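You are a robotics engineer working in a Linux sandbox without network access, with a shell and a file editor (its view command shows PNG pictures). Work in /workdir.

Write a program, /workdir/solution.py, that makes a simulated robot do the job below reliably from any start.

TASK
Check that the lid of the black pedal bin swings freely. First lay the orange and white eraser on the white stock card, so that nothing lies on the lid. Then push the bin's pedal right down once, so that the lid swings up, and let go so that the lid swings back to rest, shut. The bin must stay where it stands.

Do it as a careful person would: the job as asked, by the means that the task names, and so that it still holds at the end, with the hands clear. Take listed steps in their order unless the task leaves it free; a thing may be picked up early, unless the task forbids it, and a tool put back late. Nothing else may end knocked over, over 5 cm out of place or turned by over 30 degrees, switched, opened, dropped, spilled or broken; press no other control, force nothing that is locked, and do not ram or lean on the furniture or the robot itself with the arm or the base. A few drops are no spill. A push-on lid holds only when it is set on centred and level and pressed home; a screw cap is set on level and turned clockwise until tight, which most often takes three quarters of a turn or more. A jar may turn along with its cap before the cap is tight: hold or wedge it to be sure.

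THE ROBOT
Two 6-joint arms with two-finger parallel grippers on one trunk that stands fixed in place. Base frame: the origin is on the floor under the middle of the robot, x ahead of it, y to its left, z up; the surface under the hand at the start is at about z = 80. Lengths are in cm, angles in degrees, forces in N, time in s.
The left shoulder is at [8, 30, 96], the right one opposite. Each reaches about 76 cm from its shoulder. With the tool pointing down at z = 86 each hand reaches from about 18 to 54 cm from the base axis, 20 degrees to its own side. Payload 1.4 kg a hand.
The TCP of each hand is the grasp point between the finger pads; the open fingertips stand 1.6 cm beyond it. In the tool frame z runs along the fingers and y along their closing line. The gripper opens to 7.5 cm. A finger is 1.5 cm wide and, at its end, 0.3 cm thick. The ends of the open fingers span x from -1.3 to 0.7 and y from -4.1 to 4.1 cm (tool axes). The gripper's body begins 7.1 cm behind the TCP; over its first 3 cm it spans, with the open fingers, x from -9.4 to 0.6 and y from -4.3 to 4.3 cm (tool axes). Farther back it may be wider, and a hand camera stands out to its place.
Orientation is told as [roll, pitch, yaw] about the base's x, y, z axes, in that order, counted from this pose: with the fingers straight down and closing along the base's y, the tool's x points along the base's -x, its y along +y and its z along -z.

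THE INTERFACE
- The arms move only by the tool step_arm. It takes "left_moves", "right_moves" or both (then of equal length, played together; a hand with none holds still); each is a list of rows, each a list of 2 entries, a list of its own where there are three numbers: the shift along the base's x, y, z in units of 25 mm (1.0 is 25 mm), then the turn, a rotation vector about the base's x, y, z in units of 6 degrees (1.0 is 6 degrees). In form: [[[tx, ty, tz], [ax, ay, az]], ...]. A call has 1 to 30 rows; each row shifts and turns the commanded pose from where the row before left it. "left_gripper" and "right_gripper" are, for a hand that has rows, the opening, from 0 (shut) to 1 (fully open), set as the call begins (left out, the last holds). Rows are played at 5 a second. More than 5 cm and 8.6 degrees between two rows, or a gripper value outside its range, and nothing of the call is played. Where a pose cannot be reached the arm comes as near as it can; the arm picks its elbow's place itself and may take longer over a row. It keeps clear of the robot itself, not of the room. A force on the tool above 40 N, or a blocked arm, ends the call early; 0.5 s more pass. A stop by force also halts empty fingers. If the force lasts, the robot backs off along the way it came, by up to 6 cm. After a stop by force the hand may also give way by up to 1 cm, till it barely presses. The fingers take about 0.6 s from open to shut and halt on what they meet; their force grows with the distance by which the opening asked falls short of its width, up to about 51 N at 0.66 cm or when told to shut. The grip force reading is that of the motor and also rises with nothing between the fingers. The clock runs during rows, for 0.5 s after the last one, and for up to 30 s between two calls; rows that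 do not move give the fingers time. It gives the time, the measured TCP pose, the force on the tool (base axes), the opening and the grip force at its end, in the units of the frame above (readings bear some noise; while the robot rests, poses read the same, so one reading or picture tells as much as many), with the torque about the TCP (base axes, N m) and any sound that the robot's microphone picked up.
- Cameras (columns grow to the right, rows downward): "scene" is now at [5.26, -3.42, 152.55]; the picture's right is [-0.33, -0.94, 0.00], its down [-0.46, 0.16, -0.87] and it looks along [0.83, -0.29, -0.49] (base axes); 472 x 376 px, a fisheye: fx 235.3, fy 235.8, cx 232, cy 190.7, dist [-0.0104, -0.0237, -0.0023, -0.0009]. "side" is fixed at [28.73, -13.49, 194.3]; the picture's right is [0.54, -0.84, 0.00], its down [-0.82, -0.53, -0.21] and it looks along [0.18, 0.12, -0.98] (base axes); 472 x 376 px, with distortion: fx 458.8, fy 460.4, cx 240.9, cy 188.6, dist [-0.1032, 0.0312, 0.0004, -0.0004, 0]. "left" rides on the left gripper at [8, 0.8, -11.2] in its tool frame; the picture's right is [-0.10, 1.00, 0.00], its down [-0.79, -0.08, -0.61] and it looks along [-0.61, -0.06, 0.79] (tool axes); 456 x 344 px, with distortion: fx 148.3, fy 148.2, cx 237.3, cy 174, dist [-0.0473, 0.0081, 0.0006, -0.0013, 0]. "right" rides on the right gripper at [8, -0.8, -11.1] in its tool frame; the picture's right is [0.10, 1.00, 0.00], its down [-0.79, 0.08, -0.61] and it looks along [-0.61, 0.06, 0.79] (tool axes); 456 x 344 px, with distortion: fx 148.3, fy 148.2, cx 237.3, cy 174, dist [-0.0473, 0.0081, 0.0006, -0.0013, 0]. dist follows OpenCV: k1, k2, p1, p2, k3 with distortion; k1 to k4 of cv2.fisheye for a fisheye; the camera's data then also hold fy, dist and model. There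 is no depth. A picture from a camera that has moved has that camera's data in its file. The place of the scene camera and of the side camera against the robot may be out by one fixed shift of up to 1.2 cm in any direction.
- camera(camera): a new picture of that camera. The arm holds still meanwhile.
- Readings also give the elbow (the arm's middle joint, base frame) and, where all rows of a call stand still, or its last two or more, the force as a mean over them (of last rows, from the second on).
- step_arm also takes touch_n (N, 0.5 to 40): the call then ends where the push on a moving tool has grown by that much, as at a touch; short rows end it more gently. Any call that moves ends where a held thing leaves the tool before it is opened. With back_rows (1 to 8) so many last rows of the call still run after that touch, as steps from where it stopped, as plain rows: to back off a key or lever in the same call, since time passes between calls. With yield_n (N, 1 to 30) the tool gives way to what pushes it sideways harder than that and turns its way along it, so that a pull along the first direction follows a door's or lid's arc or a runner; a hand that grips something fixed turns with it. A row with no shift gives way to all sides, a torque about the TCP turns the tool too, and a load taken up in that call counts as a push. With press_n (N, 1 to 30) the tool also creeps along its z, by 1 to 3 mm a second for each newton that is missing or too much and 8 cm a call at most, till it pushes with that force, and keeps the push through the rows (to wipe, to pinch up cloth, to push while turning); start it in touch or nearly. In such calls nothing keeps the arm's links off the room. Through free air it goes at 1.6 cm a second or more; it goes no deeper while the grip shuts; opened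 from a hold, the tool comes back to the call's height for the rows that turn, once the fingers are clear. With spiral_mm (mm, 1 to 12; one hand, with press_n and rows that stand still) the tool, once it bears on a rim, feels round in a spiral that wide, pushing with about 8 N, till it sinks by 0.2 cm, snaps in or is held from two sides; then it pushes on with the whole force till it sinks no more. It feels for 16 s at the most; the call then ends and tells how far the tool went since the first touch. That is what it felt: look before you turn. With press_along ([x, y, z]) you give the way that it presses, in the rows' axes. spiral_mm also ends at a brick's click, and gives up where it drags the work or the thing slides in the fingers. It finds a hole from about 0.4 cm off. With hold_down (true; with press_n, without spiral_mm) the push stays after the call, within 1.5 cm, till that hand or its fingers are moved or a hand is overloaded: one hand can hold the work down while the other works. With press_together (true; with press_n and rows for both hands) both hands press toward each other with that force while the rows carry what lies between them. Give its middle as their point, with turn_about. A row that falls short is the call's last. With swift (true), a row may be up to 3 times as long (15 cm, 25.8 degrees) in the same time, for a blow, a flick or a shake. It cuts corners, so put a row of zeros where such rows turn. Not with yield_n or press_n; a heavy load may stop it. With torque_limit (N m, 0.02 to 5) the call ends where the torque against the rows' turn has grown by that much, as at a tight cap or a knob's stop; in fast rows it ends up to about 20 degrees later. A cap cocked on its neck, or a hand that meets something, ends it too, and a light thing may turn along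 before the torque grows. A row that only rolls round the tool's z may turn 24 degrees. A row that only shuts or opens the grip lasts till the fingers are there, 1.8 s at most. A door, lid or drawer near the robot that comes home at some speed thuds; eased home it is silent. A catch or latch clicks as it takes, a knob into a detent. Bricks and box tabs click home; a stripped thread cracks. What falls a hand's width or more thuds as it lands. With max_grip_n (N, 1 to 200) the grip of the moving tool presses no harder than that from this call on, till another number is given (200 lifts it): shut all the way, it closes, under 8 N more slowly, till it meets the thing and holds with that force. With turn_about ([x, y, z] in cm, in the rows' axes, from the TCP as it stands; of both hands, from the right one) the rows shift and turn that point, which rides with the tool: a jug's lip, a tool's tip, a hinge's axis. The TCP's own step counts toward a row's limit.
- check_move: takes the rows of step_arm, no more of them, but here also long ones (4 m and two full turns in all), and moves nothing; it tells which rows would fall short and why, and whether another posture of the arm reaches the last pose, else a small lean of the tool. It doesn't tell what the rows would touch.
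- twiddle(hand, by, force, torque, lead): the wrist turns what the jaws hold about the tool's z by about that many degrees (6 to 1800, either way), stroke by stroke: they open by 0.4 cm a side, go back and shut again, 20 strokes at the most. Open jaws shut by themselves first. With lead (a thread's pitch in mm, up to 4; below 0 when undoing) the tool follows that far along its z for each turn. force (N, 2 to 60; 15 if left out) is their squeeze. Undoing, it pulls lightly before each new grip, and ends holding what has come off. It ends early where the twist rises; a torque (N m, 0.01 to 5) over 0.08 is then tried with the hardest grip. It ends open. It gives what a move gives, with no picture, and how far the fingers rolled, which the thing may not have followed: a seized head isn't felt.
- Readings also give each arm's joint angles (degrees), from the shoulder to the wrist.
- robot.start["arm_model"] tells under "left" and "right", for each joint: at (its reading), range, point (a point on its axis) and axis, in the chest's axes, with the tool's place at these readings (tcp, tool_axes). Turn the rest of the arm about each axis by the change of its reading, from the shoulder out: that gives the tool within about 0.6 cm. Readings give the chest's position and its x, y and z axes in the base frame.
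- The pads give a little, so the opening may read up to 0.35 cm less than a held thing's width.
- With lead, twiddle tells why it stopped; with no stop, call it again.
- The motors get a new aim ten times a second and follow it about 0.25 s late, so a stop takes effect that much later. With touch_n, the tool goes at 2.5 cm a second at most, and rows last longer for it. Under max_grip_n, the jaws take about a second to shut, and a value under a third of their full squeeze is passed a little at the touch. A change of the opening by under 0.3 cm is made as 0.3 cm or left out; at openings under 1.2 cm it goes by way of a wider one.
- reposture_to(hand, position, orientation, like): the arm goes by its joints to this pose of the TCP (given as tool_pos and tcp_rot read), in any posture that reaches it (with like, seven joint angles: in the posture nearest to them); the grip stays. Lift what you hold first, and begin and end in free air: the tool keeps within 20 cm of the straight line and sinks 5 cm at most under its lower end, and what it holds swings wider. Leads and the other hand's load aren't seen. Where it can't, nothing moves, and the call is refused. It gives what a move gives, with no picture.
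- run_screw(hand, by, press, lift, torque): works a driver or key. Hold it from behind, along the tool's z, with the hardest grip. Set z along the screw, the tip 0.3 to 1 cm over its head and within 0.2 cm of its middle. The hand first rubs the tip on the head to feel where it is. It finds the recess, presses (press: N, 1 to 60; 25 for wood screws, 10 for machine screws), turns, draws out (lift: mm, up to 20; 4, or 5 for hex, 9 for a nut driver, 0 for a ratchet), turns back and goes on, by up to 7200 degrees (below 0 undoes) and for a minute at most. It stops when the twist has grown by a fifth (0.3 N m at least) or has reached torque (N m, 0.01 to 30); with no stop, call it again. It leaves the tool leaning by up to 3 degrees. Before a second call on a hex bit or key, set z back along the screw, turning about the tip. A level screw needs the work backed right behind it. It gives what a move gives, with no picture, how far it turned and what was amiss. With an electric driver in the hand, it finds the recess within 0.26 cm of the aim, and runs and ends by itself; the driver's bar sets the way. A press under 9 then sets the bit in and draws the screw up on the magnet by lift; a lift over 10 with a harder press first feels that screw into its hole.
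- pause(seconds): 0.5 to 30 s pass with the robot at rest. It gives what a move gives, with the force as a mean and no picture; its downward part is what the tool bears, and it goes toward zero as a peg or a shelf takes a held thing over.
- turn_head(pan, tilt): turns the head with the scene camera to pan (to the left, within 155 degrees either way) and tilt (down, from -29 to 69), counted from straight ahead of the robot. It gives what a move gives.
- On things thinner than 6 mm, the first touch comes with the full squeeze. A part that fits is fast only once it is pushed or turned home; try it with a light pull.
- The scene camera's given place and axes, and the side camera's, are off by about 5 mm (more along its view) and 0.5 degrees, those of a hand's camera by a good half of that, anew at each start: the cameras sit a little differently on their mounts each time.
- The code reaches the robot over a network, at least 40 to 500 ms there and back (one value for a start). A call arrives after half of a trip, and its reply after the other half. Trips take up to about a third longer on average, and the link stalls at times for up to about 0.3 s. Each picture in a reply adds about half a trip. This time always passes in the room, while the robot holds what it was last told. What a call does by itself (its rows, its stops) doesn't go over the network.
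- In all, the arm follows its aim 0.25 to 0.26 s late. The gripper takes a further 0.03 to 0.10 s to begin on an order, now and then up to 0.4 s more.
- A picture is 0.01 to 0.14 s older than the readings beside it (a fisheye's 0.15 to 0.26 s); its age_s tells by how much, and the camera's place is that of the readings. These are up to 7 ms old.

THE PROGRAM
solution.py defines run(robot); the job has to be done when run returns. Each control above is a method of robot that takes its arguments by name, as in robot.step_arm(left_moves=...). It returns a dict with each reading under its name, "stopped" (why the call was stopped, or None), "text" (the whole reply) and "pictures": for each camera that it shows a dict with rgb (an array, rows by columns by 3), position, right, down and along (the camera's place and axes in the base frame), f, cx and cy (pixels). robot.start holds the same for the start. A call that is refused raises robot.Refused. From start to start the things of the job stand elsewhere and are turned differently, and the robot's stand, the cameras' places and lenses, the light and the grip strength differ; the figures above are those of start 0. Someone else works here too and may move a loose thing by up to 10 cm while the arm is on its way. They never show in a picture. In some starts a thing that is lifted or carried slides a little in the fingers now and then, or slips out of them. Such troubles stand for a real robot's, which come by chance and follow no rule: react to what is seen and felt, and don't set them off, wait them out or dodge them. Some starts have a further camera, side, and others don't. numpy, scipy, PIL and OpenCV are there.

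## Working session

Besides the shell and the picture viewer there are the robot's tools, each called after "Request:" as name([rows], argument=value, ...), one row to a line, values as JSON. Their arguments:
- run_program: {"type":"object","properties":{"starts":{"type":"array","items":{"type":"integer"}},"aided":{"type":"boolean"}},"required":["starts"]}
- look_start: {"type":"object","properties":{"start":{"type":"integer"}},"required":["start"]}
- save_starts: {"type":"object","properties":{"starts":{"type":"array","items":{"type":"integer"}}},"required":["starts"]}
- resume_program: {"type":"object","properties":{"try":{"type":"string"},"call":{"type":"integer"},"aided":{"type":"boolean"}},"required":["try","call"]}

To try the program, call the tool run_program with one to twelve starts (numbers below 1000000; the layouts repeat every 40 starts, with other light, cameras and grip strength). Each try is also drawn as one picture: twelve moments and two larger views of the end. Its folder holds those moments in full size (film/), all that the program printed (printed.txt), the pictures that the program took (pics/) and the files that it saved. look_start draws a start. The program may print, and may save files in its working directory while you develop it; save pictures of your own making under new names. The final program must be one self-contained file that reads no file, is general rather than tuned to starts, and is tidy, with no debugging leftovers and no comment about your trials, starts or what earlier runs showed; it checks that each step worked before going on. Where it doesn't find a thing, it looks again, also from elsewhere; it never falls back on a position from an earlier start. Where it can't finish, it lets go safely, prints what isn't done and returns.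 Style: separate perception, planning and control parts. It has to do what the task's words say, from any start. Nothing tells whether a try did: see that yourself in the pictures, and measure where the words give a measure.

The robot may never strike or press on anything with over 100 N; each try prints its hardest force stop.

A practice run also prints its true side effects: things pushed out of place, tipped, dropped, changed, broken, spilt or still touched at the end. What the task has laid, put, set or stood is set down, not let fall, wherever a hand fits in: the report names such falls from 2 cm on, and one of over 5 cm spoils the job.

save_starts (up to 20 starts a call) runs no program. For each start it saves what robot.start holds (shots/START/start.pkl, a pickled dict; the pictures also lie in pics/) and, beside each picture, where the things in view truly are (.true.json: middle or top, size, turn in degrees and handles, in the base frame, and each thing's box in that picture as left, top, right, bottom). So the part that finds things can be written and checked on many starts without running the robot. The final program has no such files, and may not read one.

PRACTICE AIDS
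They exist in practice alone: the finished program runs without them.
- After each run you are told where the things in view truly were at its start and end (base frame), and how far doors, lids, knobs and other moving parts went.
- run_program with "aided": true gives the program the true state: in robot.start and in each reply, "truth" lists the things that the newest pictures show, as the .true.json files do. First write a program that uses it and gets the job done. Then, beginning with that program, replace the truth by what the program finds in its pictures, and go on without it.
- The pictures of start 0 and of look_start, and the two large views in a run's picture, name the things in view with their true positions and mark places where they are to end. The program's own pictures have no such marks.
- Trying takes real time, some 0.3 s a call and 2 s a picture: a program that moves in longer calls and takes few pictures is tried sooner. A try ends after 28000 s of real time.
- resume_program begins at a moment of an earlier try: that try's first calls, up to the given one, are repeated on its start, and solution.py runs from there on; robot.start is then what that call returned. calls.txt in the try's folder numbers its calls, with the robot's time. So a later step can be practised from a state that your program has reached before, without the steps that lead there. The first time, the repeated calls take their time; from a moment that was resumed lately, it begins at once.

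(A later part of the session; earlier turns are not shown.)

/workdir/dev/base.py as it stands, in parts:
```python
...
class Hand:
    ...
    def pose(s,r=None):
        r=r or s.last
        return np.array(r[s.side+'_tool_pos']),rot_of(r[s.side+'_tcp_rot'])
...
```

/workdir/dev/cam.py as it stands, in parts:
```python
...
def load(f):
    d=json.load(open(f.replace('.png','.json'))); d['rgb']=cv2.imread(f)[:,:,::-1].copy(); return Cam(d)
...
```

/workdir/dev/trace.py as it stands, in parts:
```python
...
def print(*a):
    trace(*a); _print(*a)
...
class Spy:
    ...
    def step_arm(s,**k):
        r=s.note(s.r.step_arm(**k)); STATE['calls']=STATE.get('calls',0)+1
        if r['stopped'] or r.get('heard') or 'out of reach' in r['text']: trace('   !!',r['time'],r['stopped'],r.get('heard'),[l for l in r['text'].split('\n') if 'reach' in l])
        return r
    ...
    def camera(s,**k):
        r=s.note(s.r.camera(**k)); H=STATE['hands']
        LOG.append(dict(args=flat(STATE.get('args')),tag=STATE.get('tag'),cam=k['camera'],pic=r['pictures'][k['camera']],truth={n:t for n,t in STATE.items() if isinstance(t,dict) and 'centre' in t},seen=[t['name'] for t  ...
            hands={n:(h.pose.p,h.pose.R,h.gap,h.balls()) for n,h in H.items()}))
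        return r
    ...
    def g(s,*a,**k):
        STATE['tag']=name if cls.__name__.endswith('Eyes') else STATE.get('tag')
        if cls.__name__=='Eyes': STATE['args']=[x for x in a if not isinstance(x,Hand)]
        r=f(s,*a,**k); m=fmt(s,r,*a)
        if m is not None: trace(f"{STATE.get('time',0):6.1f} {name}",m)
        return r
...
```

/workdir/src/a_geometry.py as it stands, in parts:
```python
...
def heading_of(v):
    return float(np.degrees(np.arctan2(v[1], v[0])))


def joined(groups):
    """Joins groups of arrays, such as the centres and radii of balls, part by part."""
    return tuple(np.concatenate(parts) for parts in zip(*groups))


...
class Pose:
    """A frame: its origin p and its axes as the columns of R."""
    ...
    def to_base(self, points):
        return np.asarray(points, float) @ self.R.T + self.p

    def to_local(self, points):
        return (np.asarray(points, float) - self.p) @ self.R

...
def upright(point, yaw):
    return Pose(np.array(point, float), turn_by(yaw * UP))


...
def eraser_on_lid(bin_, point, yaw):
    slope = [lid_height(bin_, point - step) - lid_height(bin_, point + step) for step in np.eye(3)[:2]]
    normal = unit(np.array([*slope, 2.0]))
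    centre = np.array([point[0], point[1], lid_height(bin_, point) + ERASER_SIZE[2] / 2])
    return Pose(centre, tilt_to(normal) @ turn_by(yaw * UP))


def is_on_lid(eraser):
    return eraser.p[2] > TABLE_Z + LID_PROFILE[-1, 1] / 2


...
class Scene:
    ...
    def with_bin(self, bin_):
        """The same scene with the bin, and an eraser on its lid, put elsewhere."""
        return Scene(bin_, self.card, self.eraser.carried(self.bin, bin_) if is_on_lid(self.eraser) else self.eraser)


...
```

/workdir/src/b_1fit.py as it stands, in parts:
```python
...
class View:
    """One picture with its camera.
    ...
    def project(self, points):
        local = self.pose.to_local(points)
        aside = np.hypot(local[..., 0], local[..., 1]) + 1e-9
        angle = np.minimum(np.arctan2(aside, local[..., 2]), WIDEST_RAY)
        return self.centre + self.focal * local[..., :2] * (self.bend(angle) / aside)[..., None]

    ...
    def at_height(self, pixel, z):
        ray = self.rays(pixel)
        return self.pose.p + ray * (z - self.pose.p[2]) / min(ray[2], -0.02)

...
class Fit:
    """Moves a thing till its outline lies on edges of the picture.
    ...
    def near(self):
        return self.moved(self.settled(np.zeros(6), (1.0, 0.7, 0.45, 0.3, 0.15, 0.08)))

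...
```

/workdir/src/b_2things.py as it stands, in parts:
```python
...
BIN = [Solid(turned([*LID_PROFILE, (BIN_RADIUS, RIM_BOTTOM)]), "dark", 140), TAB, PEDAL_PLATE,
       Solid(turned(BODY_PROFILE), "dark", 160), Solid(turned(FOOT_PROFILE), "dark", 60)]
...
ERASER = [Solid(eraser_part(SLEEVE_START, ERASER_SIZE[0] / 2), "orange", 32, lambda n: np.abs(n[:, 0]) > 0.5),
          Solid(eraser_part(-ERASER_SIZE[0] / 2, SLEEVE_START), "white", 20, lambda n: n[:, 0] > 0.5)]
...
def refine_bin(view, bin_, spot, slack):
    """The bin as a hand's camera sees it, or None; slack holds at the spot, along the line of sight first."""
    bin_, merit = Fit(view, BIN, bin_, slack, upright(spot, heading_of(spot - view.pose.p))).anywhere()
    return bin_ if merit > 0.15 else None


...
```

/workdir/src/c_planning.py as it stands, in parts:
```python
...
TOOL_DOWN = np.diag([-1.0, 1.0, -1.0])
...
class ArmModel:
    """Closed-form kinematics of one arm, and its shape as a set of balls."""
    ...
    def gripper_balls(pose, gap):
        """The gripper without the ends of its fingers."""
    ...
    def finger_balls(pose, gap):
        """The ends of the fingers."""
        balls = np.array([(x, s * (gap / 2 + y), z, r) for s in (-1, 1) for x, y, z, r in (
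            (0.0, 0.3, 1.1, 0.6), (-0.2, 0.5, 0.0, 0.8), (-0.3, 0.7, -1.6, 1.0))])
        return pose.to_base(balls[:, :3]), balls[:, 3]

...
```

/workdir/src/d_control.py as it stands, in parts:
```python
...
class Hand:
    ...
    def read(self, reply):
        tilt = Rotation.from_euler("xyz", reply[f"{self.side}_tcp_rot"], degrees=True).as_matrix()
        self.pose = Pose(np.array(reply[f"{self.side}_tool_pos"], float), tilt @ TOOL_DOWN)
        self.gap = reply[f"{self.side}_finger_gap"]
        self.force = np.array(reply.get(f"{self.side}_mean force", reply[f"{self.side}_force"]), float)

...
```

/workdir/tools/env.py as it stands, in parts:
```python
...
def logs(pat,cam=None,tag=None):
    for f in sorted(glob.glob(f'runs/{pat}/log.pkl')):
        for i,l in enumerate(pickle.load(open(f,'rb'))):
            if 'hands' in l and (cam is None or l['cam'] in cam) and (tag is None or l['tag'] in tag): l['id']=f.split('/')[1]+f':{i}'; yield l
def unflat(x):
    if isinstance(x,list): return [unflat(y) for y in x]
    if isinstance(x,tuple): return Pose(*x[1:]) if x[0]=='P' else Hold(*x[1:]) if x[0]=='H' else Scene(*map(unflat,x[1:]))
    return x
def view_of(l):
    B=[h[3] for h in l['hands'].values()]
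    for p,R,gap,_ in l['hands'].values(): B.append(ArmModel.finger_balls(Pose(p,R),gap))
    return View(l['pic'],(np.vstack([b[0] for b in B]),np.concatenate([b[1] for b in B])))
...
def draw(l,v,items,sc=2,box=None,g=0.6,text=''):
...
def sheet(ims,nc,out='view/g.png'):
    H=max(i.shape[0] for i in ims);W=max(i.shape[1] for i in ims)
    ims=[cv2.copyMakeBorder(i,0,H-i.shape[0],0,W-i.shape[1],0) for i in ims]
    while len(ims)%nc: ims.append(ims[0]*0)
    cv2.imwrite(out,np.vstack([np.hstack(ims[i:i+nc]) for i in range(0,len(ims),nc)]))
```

```bash
cd /workdir && cat > tools/y1.py <<'EOF'
exec(open('tools/env.py').read())
ims=[]
for l in logs(sys.argv[1],cam=('left','right')):
    v=view_of(l); 
    print(l['id'],l['tag'],l['hands'][l['cam']][0].round(1))
    ims.append(draw(l,v,[],sc=2,g=0.55))
sheet(ims[int(sys.argv[2]):int(sys.argv[3])],2)
EOF
python3 tools/y1.py 011_start13 0 4
```

```text
011_start13:1 look_at_lid [ 46.8 -23.5 126.2]
011_start13:3 look_at_eraser [ 54.2 -20.  129.5]
011_start13:4 look_at_eraser [ 61.  -20.4 124.5]
```

View /workdir/view/g.png

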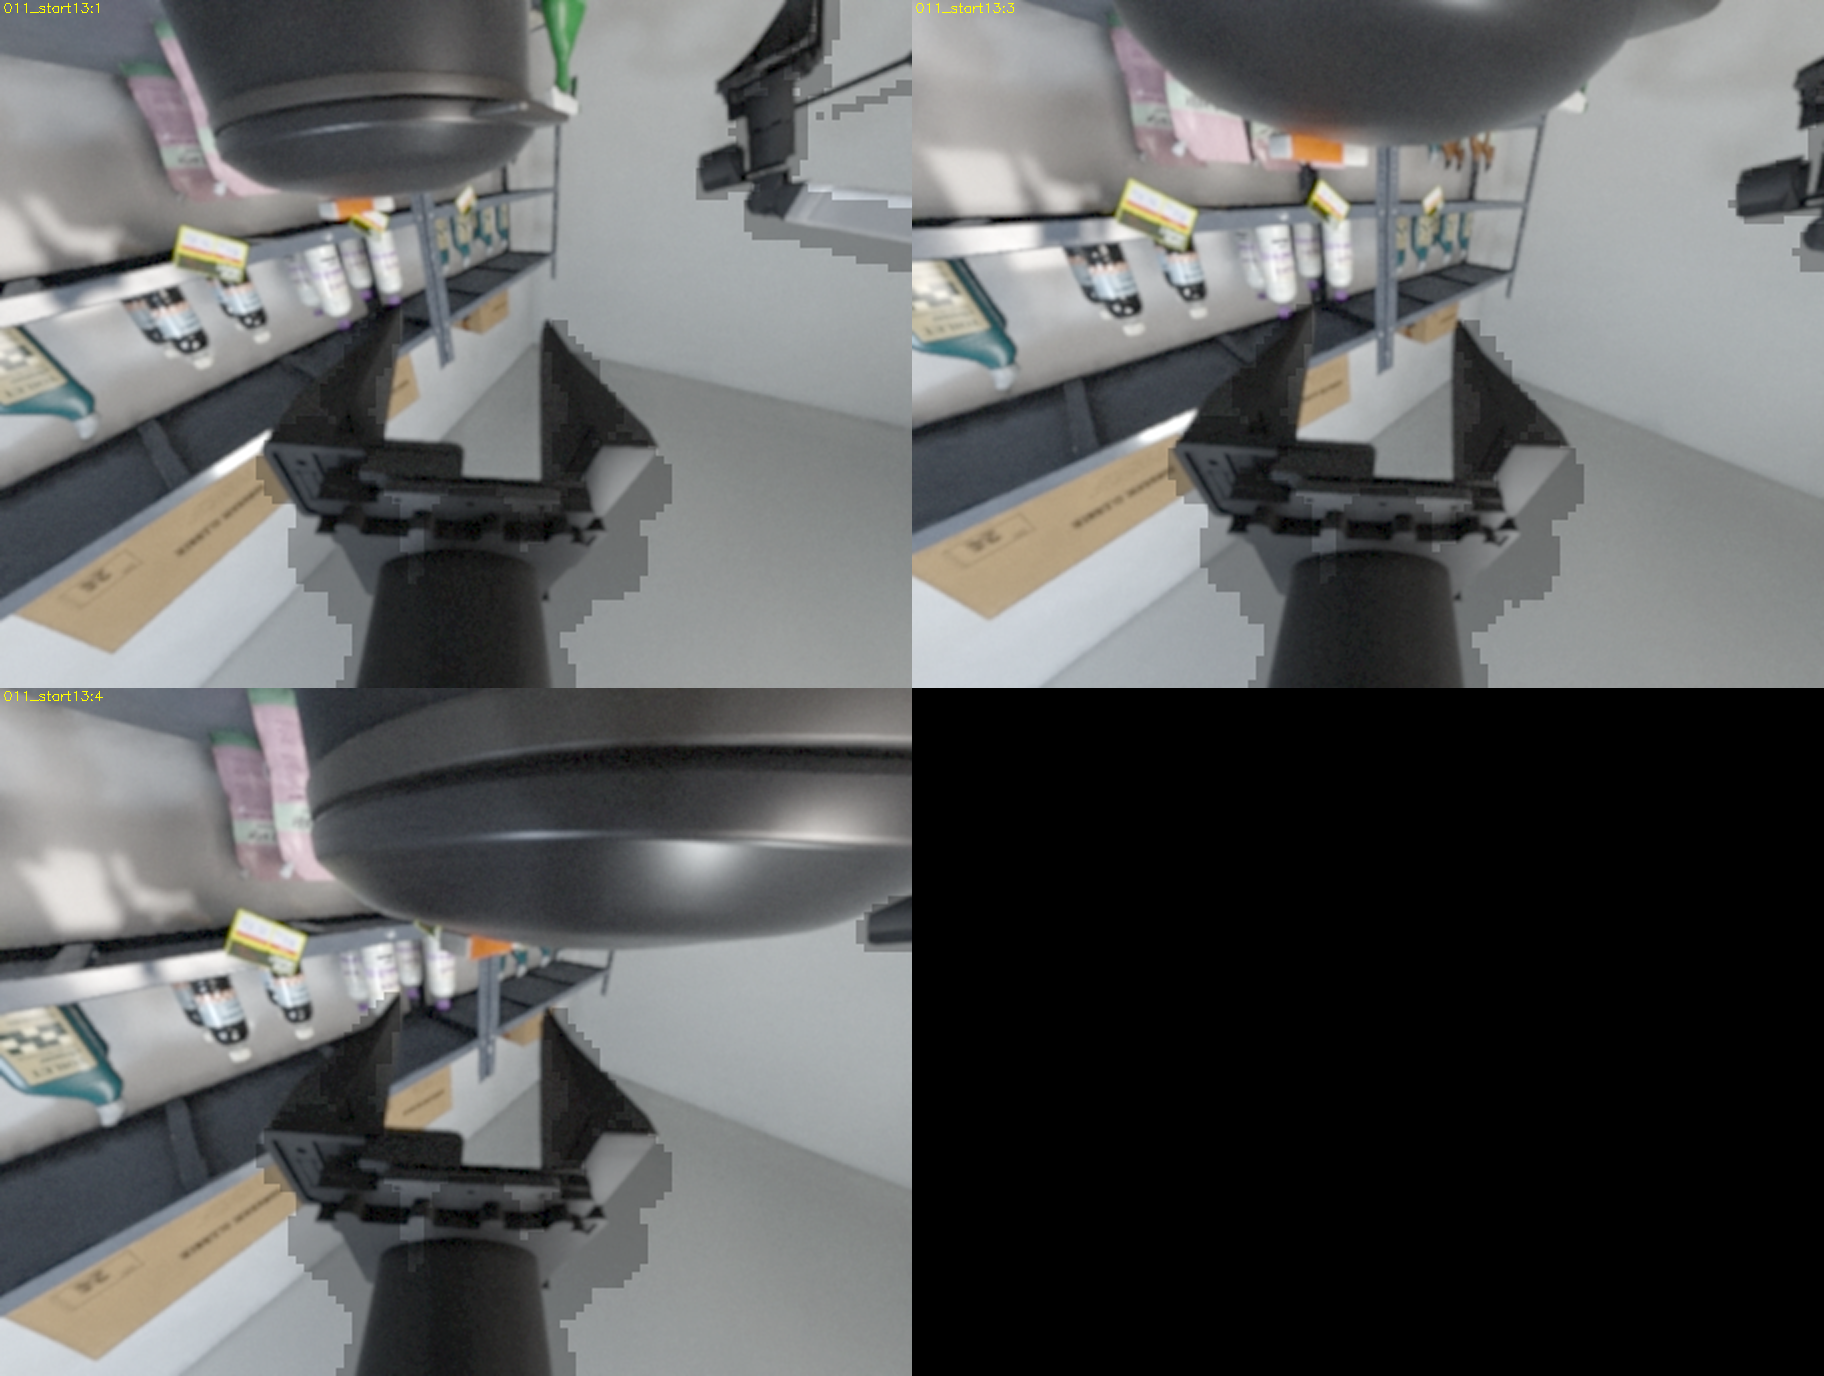

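View /workdir/runs/011_start13/film.png

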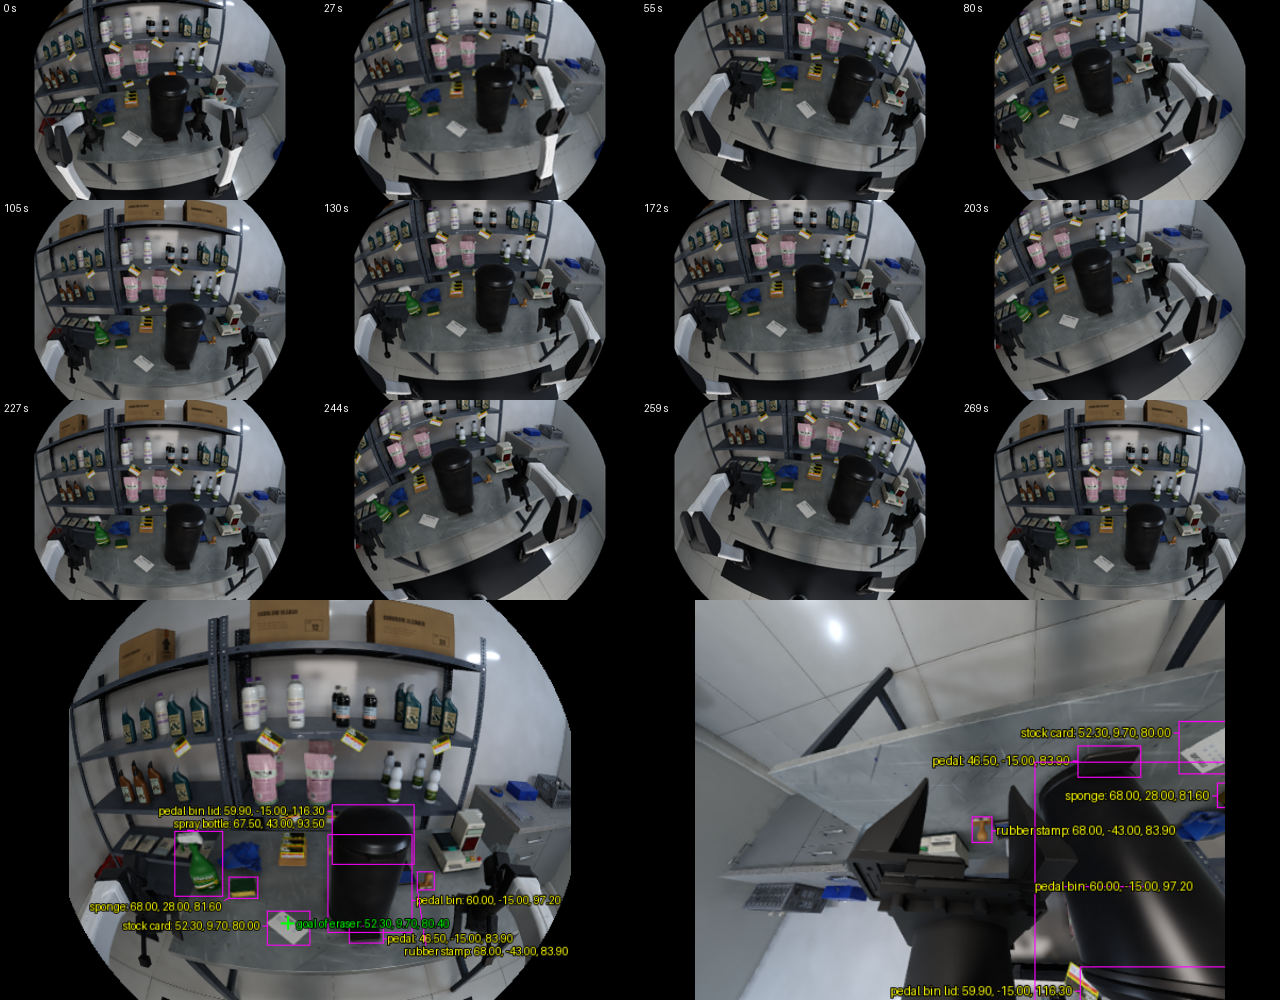

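```bash
cd /workdir && cat > solution.py <<'EOF'
import numpy as np, pickle
def run(robot):
    def show(r,tag):
        t={x['name']:x for x in r.get('truth') or []}
        e=t.get('eraser')
        print(tag,r['time'],r['right_tool_pos'],r['right_tcp_rot'],np.round(r['right_force']),e and (e['centre'],e['yaw'],e['tilt']),r.get('heard'))
    show(robot.start,'s')
    for c in('side','scene','right'): show(robot.camera(camera=c),c)
    Z=[0,0,0]
    r=robot.step_arm(right_moves=[[[0,0,0.9/2.5],Z],[Z,Z],[Z,Z]]); show(r,'up')
    w=np.array([np.cos(np.radians(137)),np.sin(np.radians(137)),0])
    for i in range(10):
        r=robot.step_arm(right_moves=[[(w*0.4/2.5).tolist(),Z],[Z,Z]])
        r=robot.camera(camera='side'); show(r,i)
EOF
```

```text
(no output)
```

Request:
resume_program(try="011_start13", call=24, aided=true)

```text
start 13: the program crashed; ended at 35 s after 1 calls; force stops 0; side effects: bin lid is still touched; picture: runs/012_start13/film.png
truly, at the start (base frame, cm): eraser middle [63.9, -16.2, 119.3], turned 89.0 degrees; stock card middle [52.3, 9.7, 80.0], turned -130.0 degrees; pedal middle [46.5, -15.0, 83.9], turned to -0.0 degrees (shut 0.0, open 6.0); pedal bin middle [60.0, -15.0, 97.2], turned -90.0 degrees; sponge middle [68.0, 28.0, 81.6]; spray bottle middle [67.5, 43.0, 93.5], turned -70.0 degrees; rubber stamp middle [68.0, -43.0, 83.9], turned -90.0 degrees; spray bottle trigger middle [66.2, 46.4, 102.5], turned to -0.0 degrees (shut 0.0, open 20.0); ink pad middle [77.0, -34.0, 80.8], turned -90.0 degrees; pedal bin lid middle [59.9, -15.0, 116.3], turned to -0.0 degrees (shut 0.0, open 94.0)
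truly, at the end (base frame, cm): eraser middle [64.4, -16.4, 119.3], turned 81.0 degrees; stock card middle [52.3, 9.7, 80.0], turned -130.0 degrees; pedal middle [46.5, -15.0, 83.9], turned to -0.0 degrees (shut 0.0, open 6.0); pedal bin lid middle [59.9, -15.0, 116.3], turned to -0.0 degrees (shut 0.0, open 94.0); pedal bin middle [60.0, -15.0, 97.2], turned -90.0 degrees; spray bottle trigger middle [66.2, 46.4, 102.5], turned to -0.0 degrees (shut 0.0, open 20.0); spray bottle middle [67.5, 43.0, 93.5], turned -70.0 degrees; sponge middle [68.0, 28.0, 81.6]; ink pad middle [77.0, -34.0, 80.8], turned -90.0 degrees; rubber stamp middle [68.0, -43.0, 83.9], turned -90.0 degrees
truly, parts that move: pedal turns from 0 (shut) to 6 (open) degrees: -0 at the start, -0 to -0 on the way, -0 at the end; spray bottle trigger turns from 0 (shut) to 20 (open) degrees: -0 at the start, -0 to -0 on the way, -0 at the end; pedal bin lid turns from 0 (shut) to 94 (open) degrees: -0 at the start, -0 to -0 on the way, -0 at the end
s 34.4 [63.88, -17.72, 121.17] [-6.9, -84.8, 53.8] [-6. -0. -4.] ([64.4, -16.4, 119.3], 81.0, 4) None
Traceback (most recent call last):
  File "solution.py", line 8, in run
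    for c in('side','scene','right'): show(robot.camera(camera=c),c)
                                      ~~~~^^^^^^^^^^^^^^^^^^^^^^^^^^
  File "solution.py", line 6, in show
    print(tag,r['time'],r['right_tool_pos'],r['right_tcp_rot'],np.round(r['right_force']),e and (e['centre'],e['yaw'],e['tilt']),r.get('heard'))
              ~^^^^^^^^
KeyError: 'time'
```

```bash
cd /workdir && cat > solution.py <<'EOF'
import numpy as np, pickle
def run(robot):
    def show(r,tag):
        t={x['name']:x for x in r.get('truth') or []}
        e=t.get('eraser')
        print(tag,r.get('time'),r.get('right_tool_pos'),r.get('right_force'),e and (e['centre'],e['yaw'],e['tilt']),r.get('heard'))
    show(robot.start,'s')
    for c in('side','scene','right'): robot.camera(camera=c)
    Z=[0,0,0]
    r=robot.step_arm(right_moves=[[[0,0,0.9/2.5],Z],[Z,Z],[Z,Z]]); show(r,'up')
    w=np.array([np.cos(np.radians(137)),np.sin(np.radians(137)),0])
    for i in range(10):
        r=robot.step_arm(right_moves=[[(w*0.4/2.5).tolist(),Z],[Z,Z]]); show(r,i)
        r=robot.camera(camera='side')
EOF
```

```text
(no output)
```

Request:
resume_program(try="011_start13", call=24, aided=true)

```text
start 13: the program ran to its end; ended at 50 s after 24 calls; force stops 0; side effects: bin lid is still touched; eraser is still touched; picture: runs/013_start13/film.png
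truly, at the start (base frame, cm): eraser middle [63.9, -16.2, 119.3], turned 89.0 degrees; stock card middle [52.3, 9.7, 80.0], turned -130.0 degrees; pedal middle [46.5, -15.0, 83.9], turned to -0.0 degrees (shut 0.0, open 6.0); pedal bin middle [60.0, -15.0, 97.2], turned -90.0 degrees; sponge middle [68.0, 28.0, 81.6]; spray bottle middle [67.5, 43.0, 93.5], turned -70.0 degrees; rubber stamp middle [68.0, -43.0, 83.9], turned -90.0 degrees; spray bottle trigger middle [66.2, 46.4, 102.5], turned to -0.0 degrees (shut 0.0, open 20.0); ink pad middle [77.0, -34.0, 80.8], turned -90.0 degrees; pedal bin lid middle [59.9, -15.0, 116.3], turned to -0.0 degrees (shut 0.0, open 94.0)
truly, at the end (base frame, cm): eraser middle [64.4, -16.0, 119.3], turned 68.0 degrees; stock card middle [52.3, 9.7, 80.0], turned -130.0 degrees; pedal middle [46.5, -15.0, 83.9], turned to -0.0 degrees (shut 0.0, open 6.0); pedal bin lid middle [59.9, -15.0, 116.3], turned to -0.0 degrees (shut 0.0, open 94.0); pedal bin middle [60.0, -15.0, 97.2], turned -90.0 degrees; spray bottle trigger middle [66.2, 46.4, 102.5], turned to -0.0 degrees (shut 0.0, open 20.0); spray bottle middle [67.5, 43.0, 93.5], turned -70.0 degrees; sponge middle [68.0, 28.0, 81.6]; ink pad middle [77.0, -34.0, 80.8], turned -90.0 degrees
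truly, parts that move: pedal turns from 0 (shut) to 6 (open) degrees: -0 at the start, -0 to -0 on the way, -0 at the end; spray bottle trigger turns from 0 (shut) to 20 (open) degrees: -0 at the start, -0 to -0 on the way, -0 at the end; pedal bin lid turns from 0 (shut) to 94 (open) degrees: -0 at the start, -0 to -0 on the way, -0 at the end
s 34.4 [63.88, -17.72, 121.17] [-6.3, -0.4, -3.8] ([64.4, -16.4, 119.3], 81.0, 4) None
up 36.5 [63.93, -17.79, 121.8] [-2.4, 0.1, -0.9] ([64.4, -16.4, 119.3], 81.0, 4) None
0 37.5 [64.08, -17.67, 121.23] [7.4, -0.7, 4.8] ([64.4, -16.4, 119.3], 81.0, 4) None
1 38.9 [63.75, -17.15, 121.26] [6.5, 0.7, 4.0] ([64.4, -16.4, 119.3], 81.0, 4) None
2 40.2 [63.41, -17.04, 121.25] [6.7, -0.5, 4.5] ([64.4, -16.4, 119.3], 81.0, 4) None
3 41.5 [63.12, -16.63, 121.27] [6.8, -0.6, 5.2] ([64.4, -16.4, 119.3], 81.0, 4) None
4 42.8 [62.8, -16.39, 121.26] [6.9, -0.6, 3.8] ([64.4, -16.4, 119.3], 81.0, 4) None
5 44.1 [62.54, -16.16, 121.3] [6.4, -0.3, 4.3] ([64.4, -16.4, 119.3], 81.0, 4) None
6 45.4 [62.33, -16.03, 121.29] [6.4, -0.8, 3.5] ([64.4, -16.4, 119.3], 81.0, 4) None
7 46.7 [62.09, -15.88, 121.32] [7.5, -0.4, 4.4] ([64.4, -16.3, 119.3], 78.0, 4) None
8 48.0 [61.78, -15.54, 121.29] [2.8, -0.1, 1.3] ([64.4, -16.1, 119.3], 71.0, 4) None
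9 49.3 [61.62, -15.43, 121.3] [5.5, -0.5, 3.8] ([64.4, -16.0, 119.3], 68.0, 4) None
```

```bash
cd /workdir && ls runs/013_start13/pics | head -50 | tr '\n' ' '; python3 - <<'EOF'
import cv2,glob,json,numpy as np
fs=sorted(glob.glob('runs/013_start13/pics/*_side.png'))
print(fs)
exec(open('tools/env.py').read())
ims=[]
for f in [fs[1],fs[2],fs[6],fs[-3],fs[-2],fs[-1]]:
    j=json.load(open(f[:-3]+'json')); im=cv2.imread(f); j['rgb']=im[...,::-1]
    if 'f' not in j: print(j.keys())
    v=View(j,(np.zeros((1,3)),np.array([0.1])))
    u=v.project(np.array([62,-17,119.]))
    x,y=u.astype(int)
    c=cv2.copyMakeBorder(im,100,100,100,100,0)[y+100-55:y+100+55,x+100-55:x+100+55]
    ims.append(cv2.resize((255*(c/255.)**0.5).astype(np.uint8),None,fx=5,fy=5,interpolation=cv2.INTER_CUBIC))
sheet(ims,3)
EOF
```

```text
032_side.json 032_side.png 033_scene.json 033_scene.png 034_right.json 034_right.png 037_side.json 037_side.png 039_side.json 039_side.png 042_side.json 042_side.png 044_side.json 044_side.png 046_side.json 046_side.png 048_side.json 048_side.png 051_side.json 051_side.png 053_side.json 053_side.png 055_side.json 055_side.png 057_side.json 057_side.png ['runs/013_start13/pics/032_side.png', 'runs/013_start13/pics/037_side.png', 'runs/013_start13/pics/039_side.png', 'runs/013_start13/pics/042_side.png', 'runs/013_start13/pics/044_side.png', 'runs/013_start13/pics/046_side.png', 'runs/013_start13/pics/048_side.png', 'runs/013_start13/pics/051_side.png', 'runs/013_start13/pics/053_side.png', 'runs/013_start13/pics/055_side.png', 'runs/013_start13/pics/057_side.png']
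```

View /workdir/view/g.png

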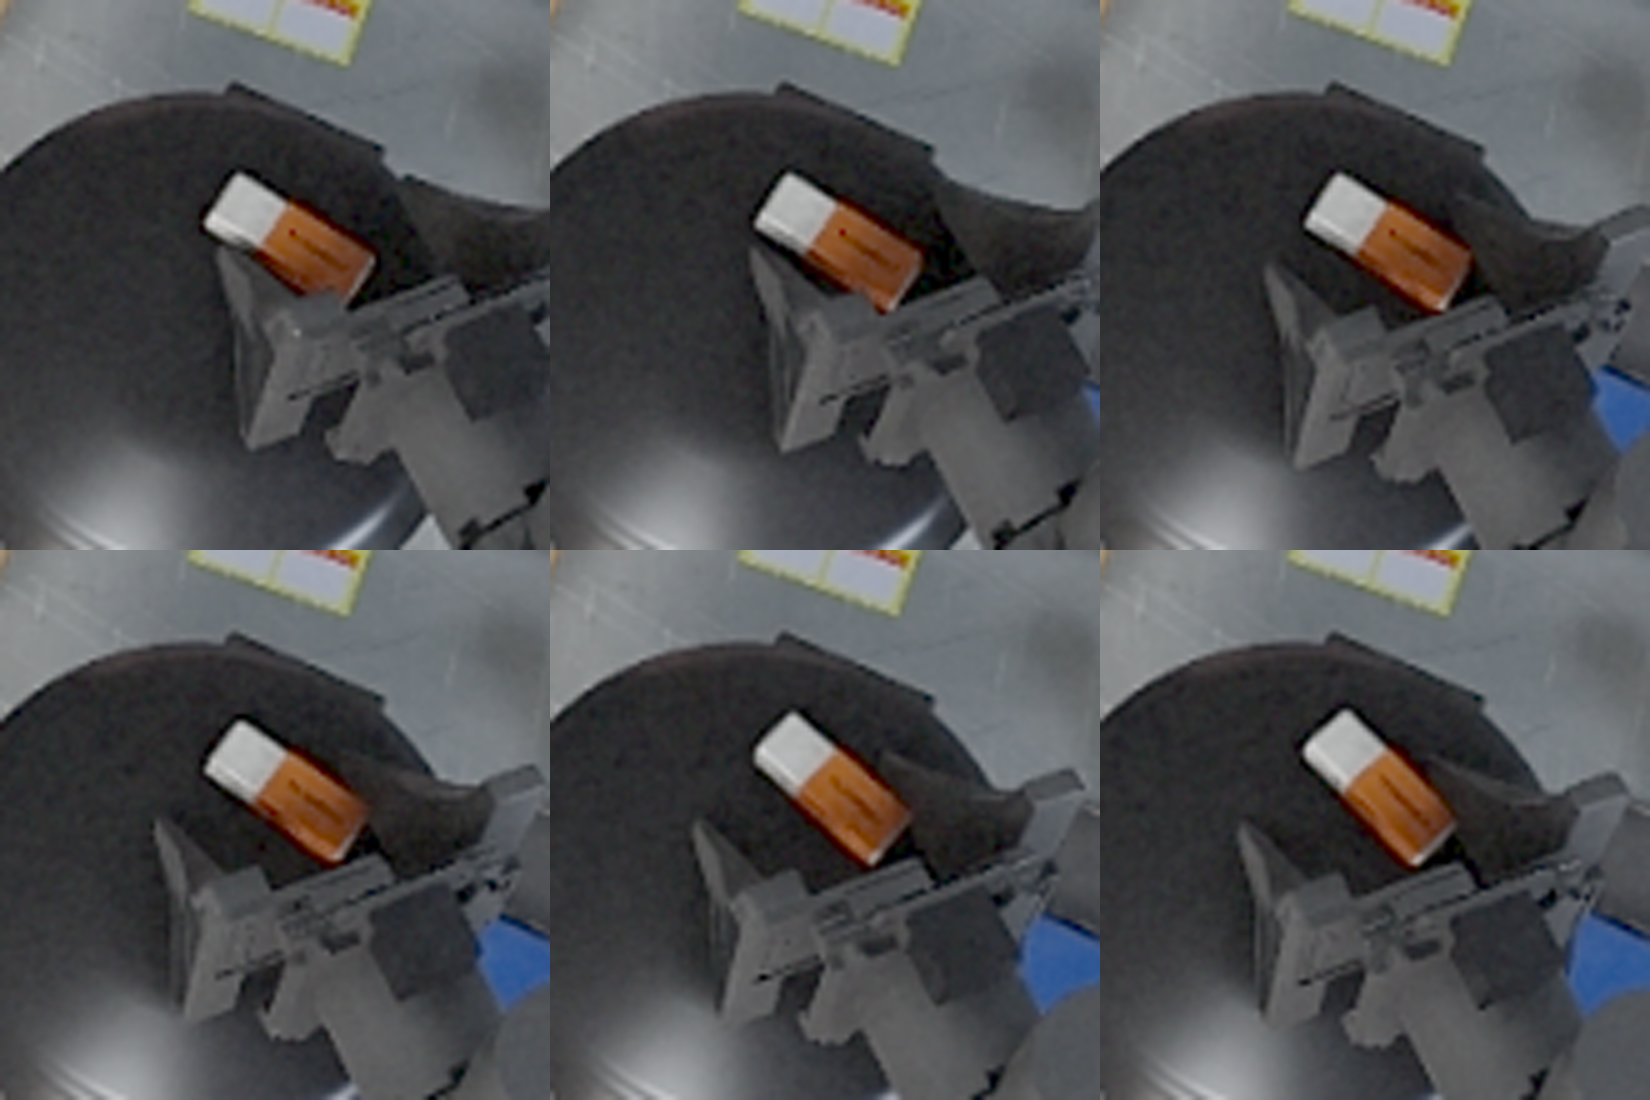

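```bash
cd /workdir && cat > solution.py <<'EOF'
import numpy as np, pickle
def run(robot):
    def show(r,tag):
        t={x['name']:x for x in r.get('truth') or []}
        e=t.get('eraser')
        print(tag,r.get('time'),r.get('right_tool_pos'),r.get('right_force'),e and (e['centre'],e['yaw'],e['tilt']),r.get('heard'))
    Z=[0,0,0]
    w=np.array([np.cos(np.radians(137)),np.sin(np.radians(137)),0])
    r=robot.step_arm(right_moves=[[[0,0,0.3/2.5],Z]]*3+[[Z,Z],[Z,Z]]+[[(w*0.39/2.5).tolist(),Z]]*9); show(r,'up')
    r=robot.camera(camera='side')
    for i in range(5):
        r=robot.step_arm(right_moves=[[(w*0.39/2.5).tolist(),Z]]); show(r,i)
        r=robot.camera(camera='side')
    for i in range(3):
        r=robot.step_arm(right_moves=[[(-w*0.39/2.5).tolist(),Z]]*2); show(r,i)
        r=robot.camera(camera='side')
EOF
cat > tools/y2.py <<'EOF'
exec(open('tools/env.py').read())
fs=sorted(glob.glob(f'runs/{sys.argv[1]}/pics/*_{sys.argv[2]}.png')); P=np.array(eval(sys.argv[3]),float); half=int(sys.argv[4]); sel=eval(sys.argv[5]) if len(sys.argv)>5 else range(len(fs))
ims=[]
for f in [fs[i] for i in sel]:
    j=json.load(open(f[:-3]+'json')); im=cv2.imread(f); j['rgb']=im[...,::-1]
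    v=View(j,(np.zeros((1,3)),np.array([0.1])))
    x,y=v.project(P).astype(int)
    c=cv2.copyMakeBorder(im,100,100,100,100,0)[y+100-half:y+100+half,x+100-half:x+100+half]
    c=cv2.resize((255*(c/255.)**0.5).astype(np.uint8),(400,400),interpolation=cv2.INTER_CUBIC); cv2.putText(c,f.split('/')[-1],(3,12),0,0.45,(0,255,255),1); ims.append(c)
sheet(ims,min(len(ims),3 if len(ims) in(5,6,9) else 4))
EOF
```

```text
(no output)
```

Request:
resume_program(try="011_start13", call=24, aided=true)

```text
start 13: the program ran to its end; ended at 48 s after 18 calls; force stops 0; side effects: none; picture: runs/014_start13/film.png
truly, at the start (base frame, cm): eraser middle [63.9, -16.2, 119.3], turned 89.0 degrees; stock card middle [52.3, 9.7, 80.0], turned -130.0 degrees; pedal middle [46.5, -15.0, 83.9], turned to -0.0 degrees (shut 0.0, open 6.0); pedal bin middle [60.0, -15.0, 97.2], turned -90.0 degrees; sponge middle [68.0, 28.0, 81.6]; spray bottle middle [67.5, 43.0, 93.5], turned -70.0 degrees; rubber stamp middle [68.0, -43.0, 83.9], turned -90.0 degrees; spray bottle trigger middle [66.2, 46.4, 102.5], turned to -0.0 degrees (shut 0.0, open 20.0); ink pad middle [77.0, -34.0, 80.8], turned -90.0 degrees; pedal bin lid middle [59.9, -15.0, 116.3], turned to -0.0 degrees (shut 0.0, open 94.0)
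truly, at the end (base frame, cm): eraser middle [64.2, -15.2, 119.3], turned 44.0 degrees; stock card middle [52.3, 9.7, 80.0], turned -130.0 degrees; pedal middle [46.5, -15.0, 83.9], turned to -0.0 degrees (shut 0.0, open 6.0); pedal bin lid middle [59.9, -15.0, 116.3], turned to -0.0 degrees (shut 0.0, open 94.0); pedal bin middle [60.0, -15.0, 97.2], turned -90.0 degrees; spray bottle trigger middle [66.2, 46.4, 102.5], turned to -0.0 degrees (shut 0.0, open 20.0); spray bottle middle [67.5, 43.0, 93.5], turned -70.0 degrees; sponge middle [68.0, 28.0, 81.6]
truly, parts that move: pedal turns from 0 (shut) to 6 (open) degrees: -0 at the start, -0 to -0 on the way, -0 at the end; spray bottle trigger turns from 0 (shut) to 20 (open) degrees: -0 at the start, -0 to -0 on the way, -0 at the end; pedal bin lid turns from 0 (shut) to 94 (open) degrees: -0 at the start, -0 to -0 on the way, -0 at the end
up 37.9 [61.88, -15.61, 121.33] [11.0, 1.0, 6.7] ([64.4, -16.1, 119.3], 74.0, 4) None
0 39.0 [61.61, -15.41, 121.32] [6.8, -0.3, 4.6] ([64.4, -15.9, 119.3], 68.0, 4) None
1 40.1 [61.42, -15.07, 121.31] [6.0, -0.3, 4.3] ([64.5, -15.7, 119.3], 62.0, 4) None
2 41.2 [61.25, -14.94, 121.34] [7.5, -0.4, 4.1] ([64.5, -15.7, 119.3], 59.0, 4) None
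3 42.4 [60.9, -14.69, 121.44] [8.0, -0.4, 4.4] ([64.5, -15.6, 119.3], 52.0, 4) None
4 43.5 [60.67, -14.45, 121.52] [8.0, -1.4, 5.1] ([64.4, -15.5, 119.3], 47.0, 4) None
0 44.8 [60.41, -14.47, 121.59] [-6.4, -1.0, -5.1] ([64.2, -15.2, 119.3], 44.0, 4) None
1 46.1 [60.94, -14.81, 121.45] [-6.9, 0.2, -4.4] ([64.2, -15.2, 119.3], 44.0, 4) None
2 47.4 [61.51, -15.29, 121.55] [-2.6, 0.3, -1.5] ([64.2, -15.2, 119.3], 44.0, 4) None
```

```bash
cd /workdir && cat > tools/y3.py <<'EOF'
exec(open('tools/env.py').read())
ims=[]
L=list(logs(sys.argv[1],cam=('left','right'),tag=('look_at_lid','look_at_eraser')))[int(sys.argv[2]):int(sys.argv[3])]
for l in L:
    v=view_of(l); sc=unflat(l['args'])[0]
    if not is_on_lid(sc.eraser): continue
    slack=(1.5,1.5,1.5,3,3,2) if l['tag']=='look_at_lid' else (0.3,0.5,0.6,1,1.5,1)
    b=refine_bin(v,sc.bin,sc.eraser.p,slack); s2=sc.with_bin(b)
    b3=refine_bin(v,sc.bin,sc.eraser.p,(2,1.5,1.5,3,3,2)); s3=sc.with_bin(b3)
    print(l['id'],l['tag'],'cam',v.pose.p,'prior',sc.eraser.p,'fit',s2.eraser.p,'free',s3.eraser.p,'range',np.linalg.norm((b.to_base([0,0,35])-v.pose.p)[:2]).round(1),np.linalg.norm((b3.to_base([0,0,35])-v.pose.p)[:2]).round(1))
    ims.append(draw(l,v,[(BIN,b,(0,255,0)),(BIN,b3,(0,0,255)),(ERASER,s2.eraser,(255,0,0))],sc=3,g=0.55,box=(60,0,456,160)))
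sheet(ims,1)
EOF
python3 tools/y3.py 011_start13 0 3
```

```text
011_start13:1 look_at_lid cam [ 40.28 -33.24 119.61] prior [ 64.02 -16.38 119.24] fit [ 65.22 -15.38 121.94] free [ 65.23 -15.35 121.94] range 28.4 28.4
011_start13:3 look_at_eraser cam [ 46.67 -29.02 122.98] prior [ 65.22 -15.38 121.94] fit [ 65.19 -15.59 122.19] free [ 64.78 -16.12 122.17] range 20.7 20.2
011_start13:4 look_at_eraser cam [ 53.39 -29.51 117.92] prior [ 65.09 -15.44 122.13] fit [ 65.19 -15.3  121.67] free [ 64.27 -15.49 121.49] range 17.3 16.7
```

View /workdir/view/g.png

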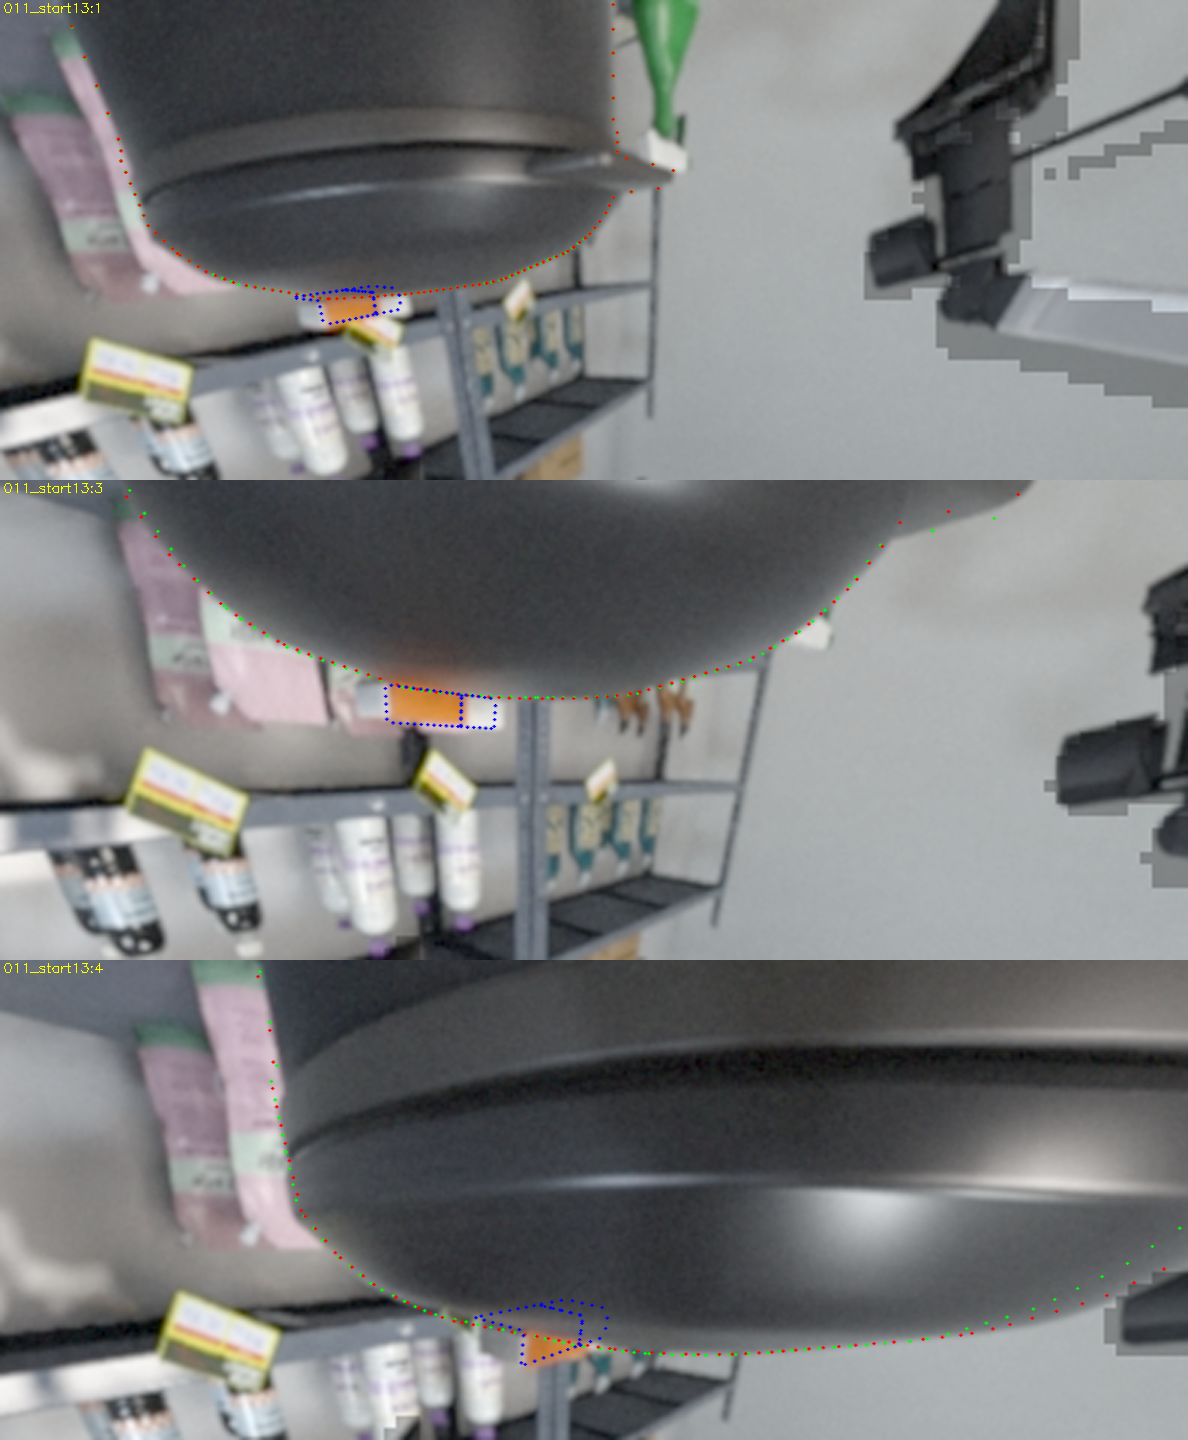

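```bash
cd /workdir && cat > tools/y4.py <<'EOF'
exec(open('tools/env.py').read())
f='runs/013_start13/pics/037_side.png'
j=json.load(open(f[:-3]+'json')); im=cv2.imread(f); j['rgb']=im[...,::-1]
v=View(j,(np.zeros((1,3)),np.array([0.1]))); print(v.pose.p)
x,y=v.project(np.array([62,-17,119.])).astype(int)
px=lambda u:np.array([x,y])-55+(np.array(u)+0.5)/5-0.5
b=upright([60,-15,80],180); e=eraser_on_lid(b,np.array([64.4,-16.4,119.3]),261)
e2=Fit(v,ERASER,e,(1,1,0.01,0.01,0.01,5)).near(); print(e.p,e2.p,e2.yaw)
off=e.p-e2.p
tips=np.array([v.at_height(px(u),119.3)+off for u in((220,250),(407,178))]); print(tips,tips.mean(0),np.linalg.norm(tips[0]-tips[1]))
R=Rotation.from_euler('xyz',[-6.9,-84.8,53.8],degrees=True).as_matrix()@TOOL_DOWN
P=Pose(np.array([63.93,-17.79,121.8]),R); print(P.to_base([[0,s*3.75,1.6] for s in(-1,1)]),P.to_base([0,0,1.6]),heading_of(R[:,2]))
# hand camera at the landed pose
f='runs/013_start13/pics/034_right.png'
j=json.load(open(f[:-3]+'json')); im=cv2.imread(f); j['rgb']=im[...,::-1]
P=Pose(np.array([63.88,-17.72,121.17]),R)
v=View(j,joined([ArmModel.gripper_balls(P,7.5),ArmModel.finger_balls(P,7.5)]))
print('cam in tool',P.to_local(v.pose.p))
L=list(logs('011_start13',cam=('right',)))[-1]; sc=unflat(L['args'])[0]
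b3=refine_bin(v,sc.bin,sc.eraser.p,(2,1.5,1.5,3,3,2)); print(sc.with_bin(b3).eraser.p)
im=draw(dict(pic=j,id='x'),v,[(BIN,b3,(0,0,255))],sc=3,g=0.5)
for s in(-1,1):
  for xx in(-0.5,0,0.5):
    u=(v.project(P.to_base([xx,s*3.75,1.6]))+0.5)*3-0.5; cv2.circle(im,tuple(u.astype(int).tolist()),2,(0,255,0),-1)
cv2.imwrite('view/g.png',im)
EOF
python3 tools/y4.py
```

```text
[ 35.93 -16.43 195.43]
[ 64.4  -16.4  119.23] [ 63.42 -16.75 119.23] -99.24952676033547
[[ 63.05 -14.11 119.3 ]
 [ 68.59 -19.45 119.3 ]] [ 65.82 -16.78 119.3 ] 7.693037105598298
[[ 67.76 -19.19 121.7 ]
 [ 62.28 -14.07 121.62]] [ 65.02 -16.63 121.66] 46.87176158100785
cam in tool [  7.87  -0.78 -10.95]
[ 64.39 -15.24 121.93]
```

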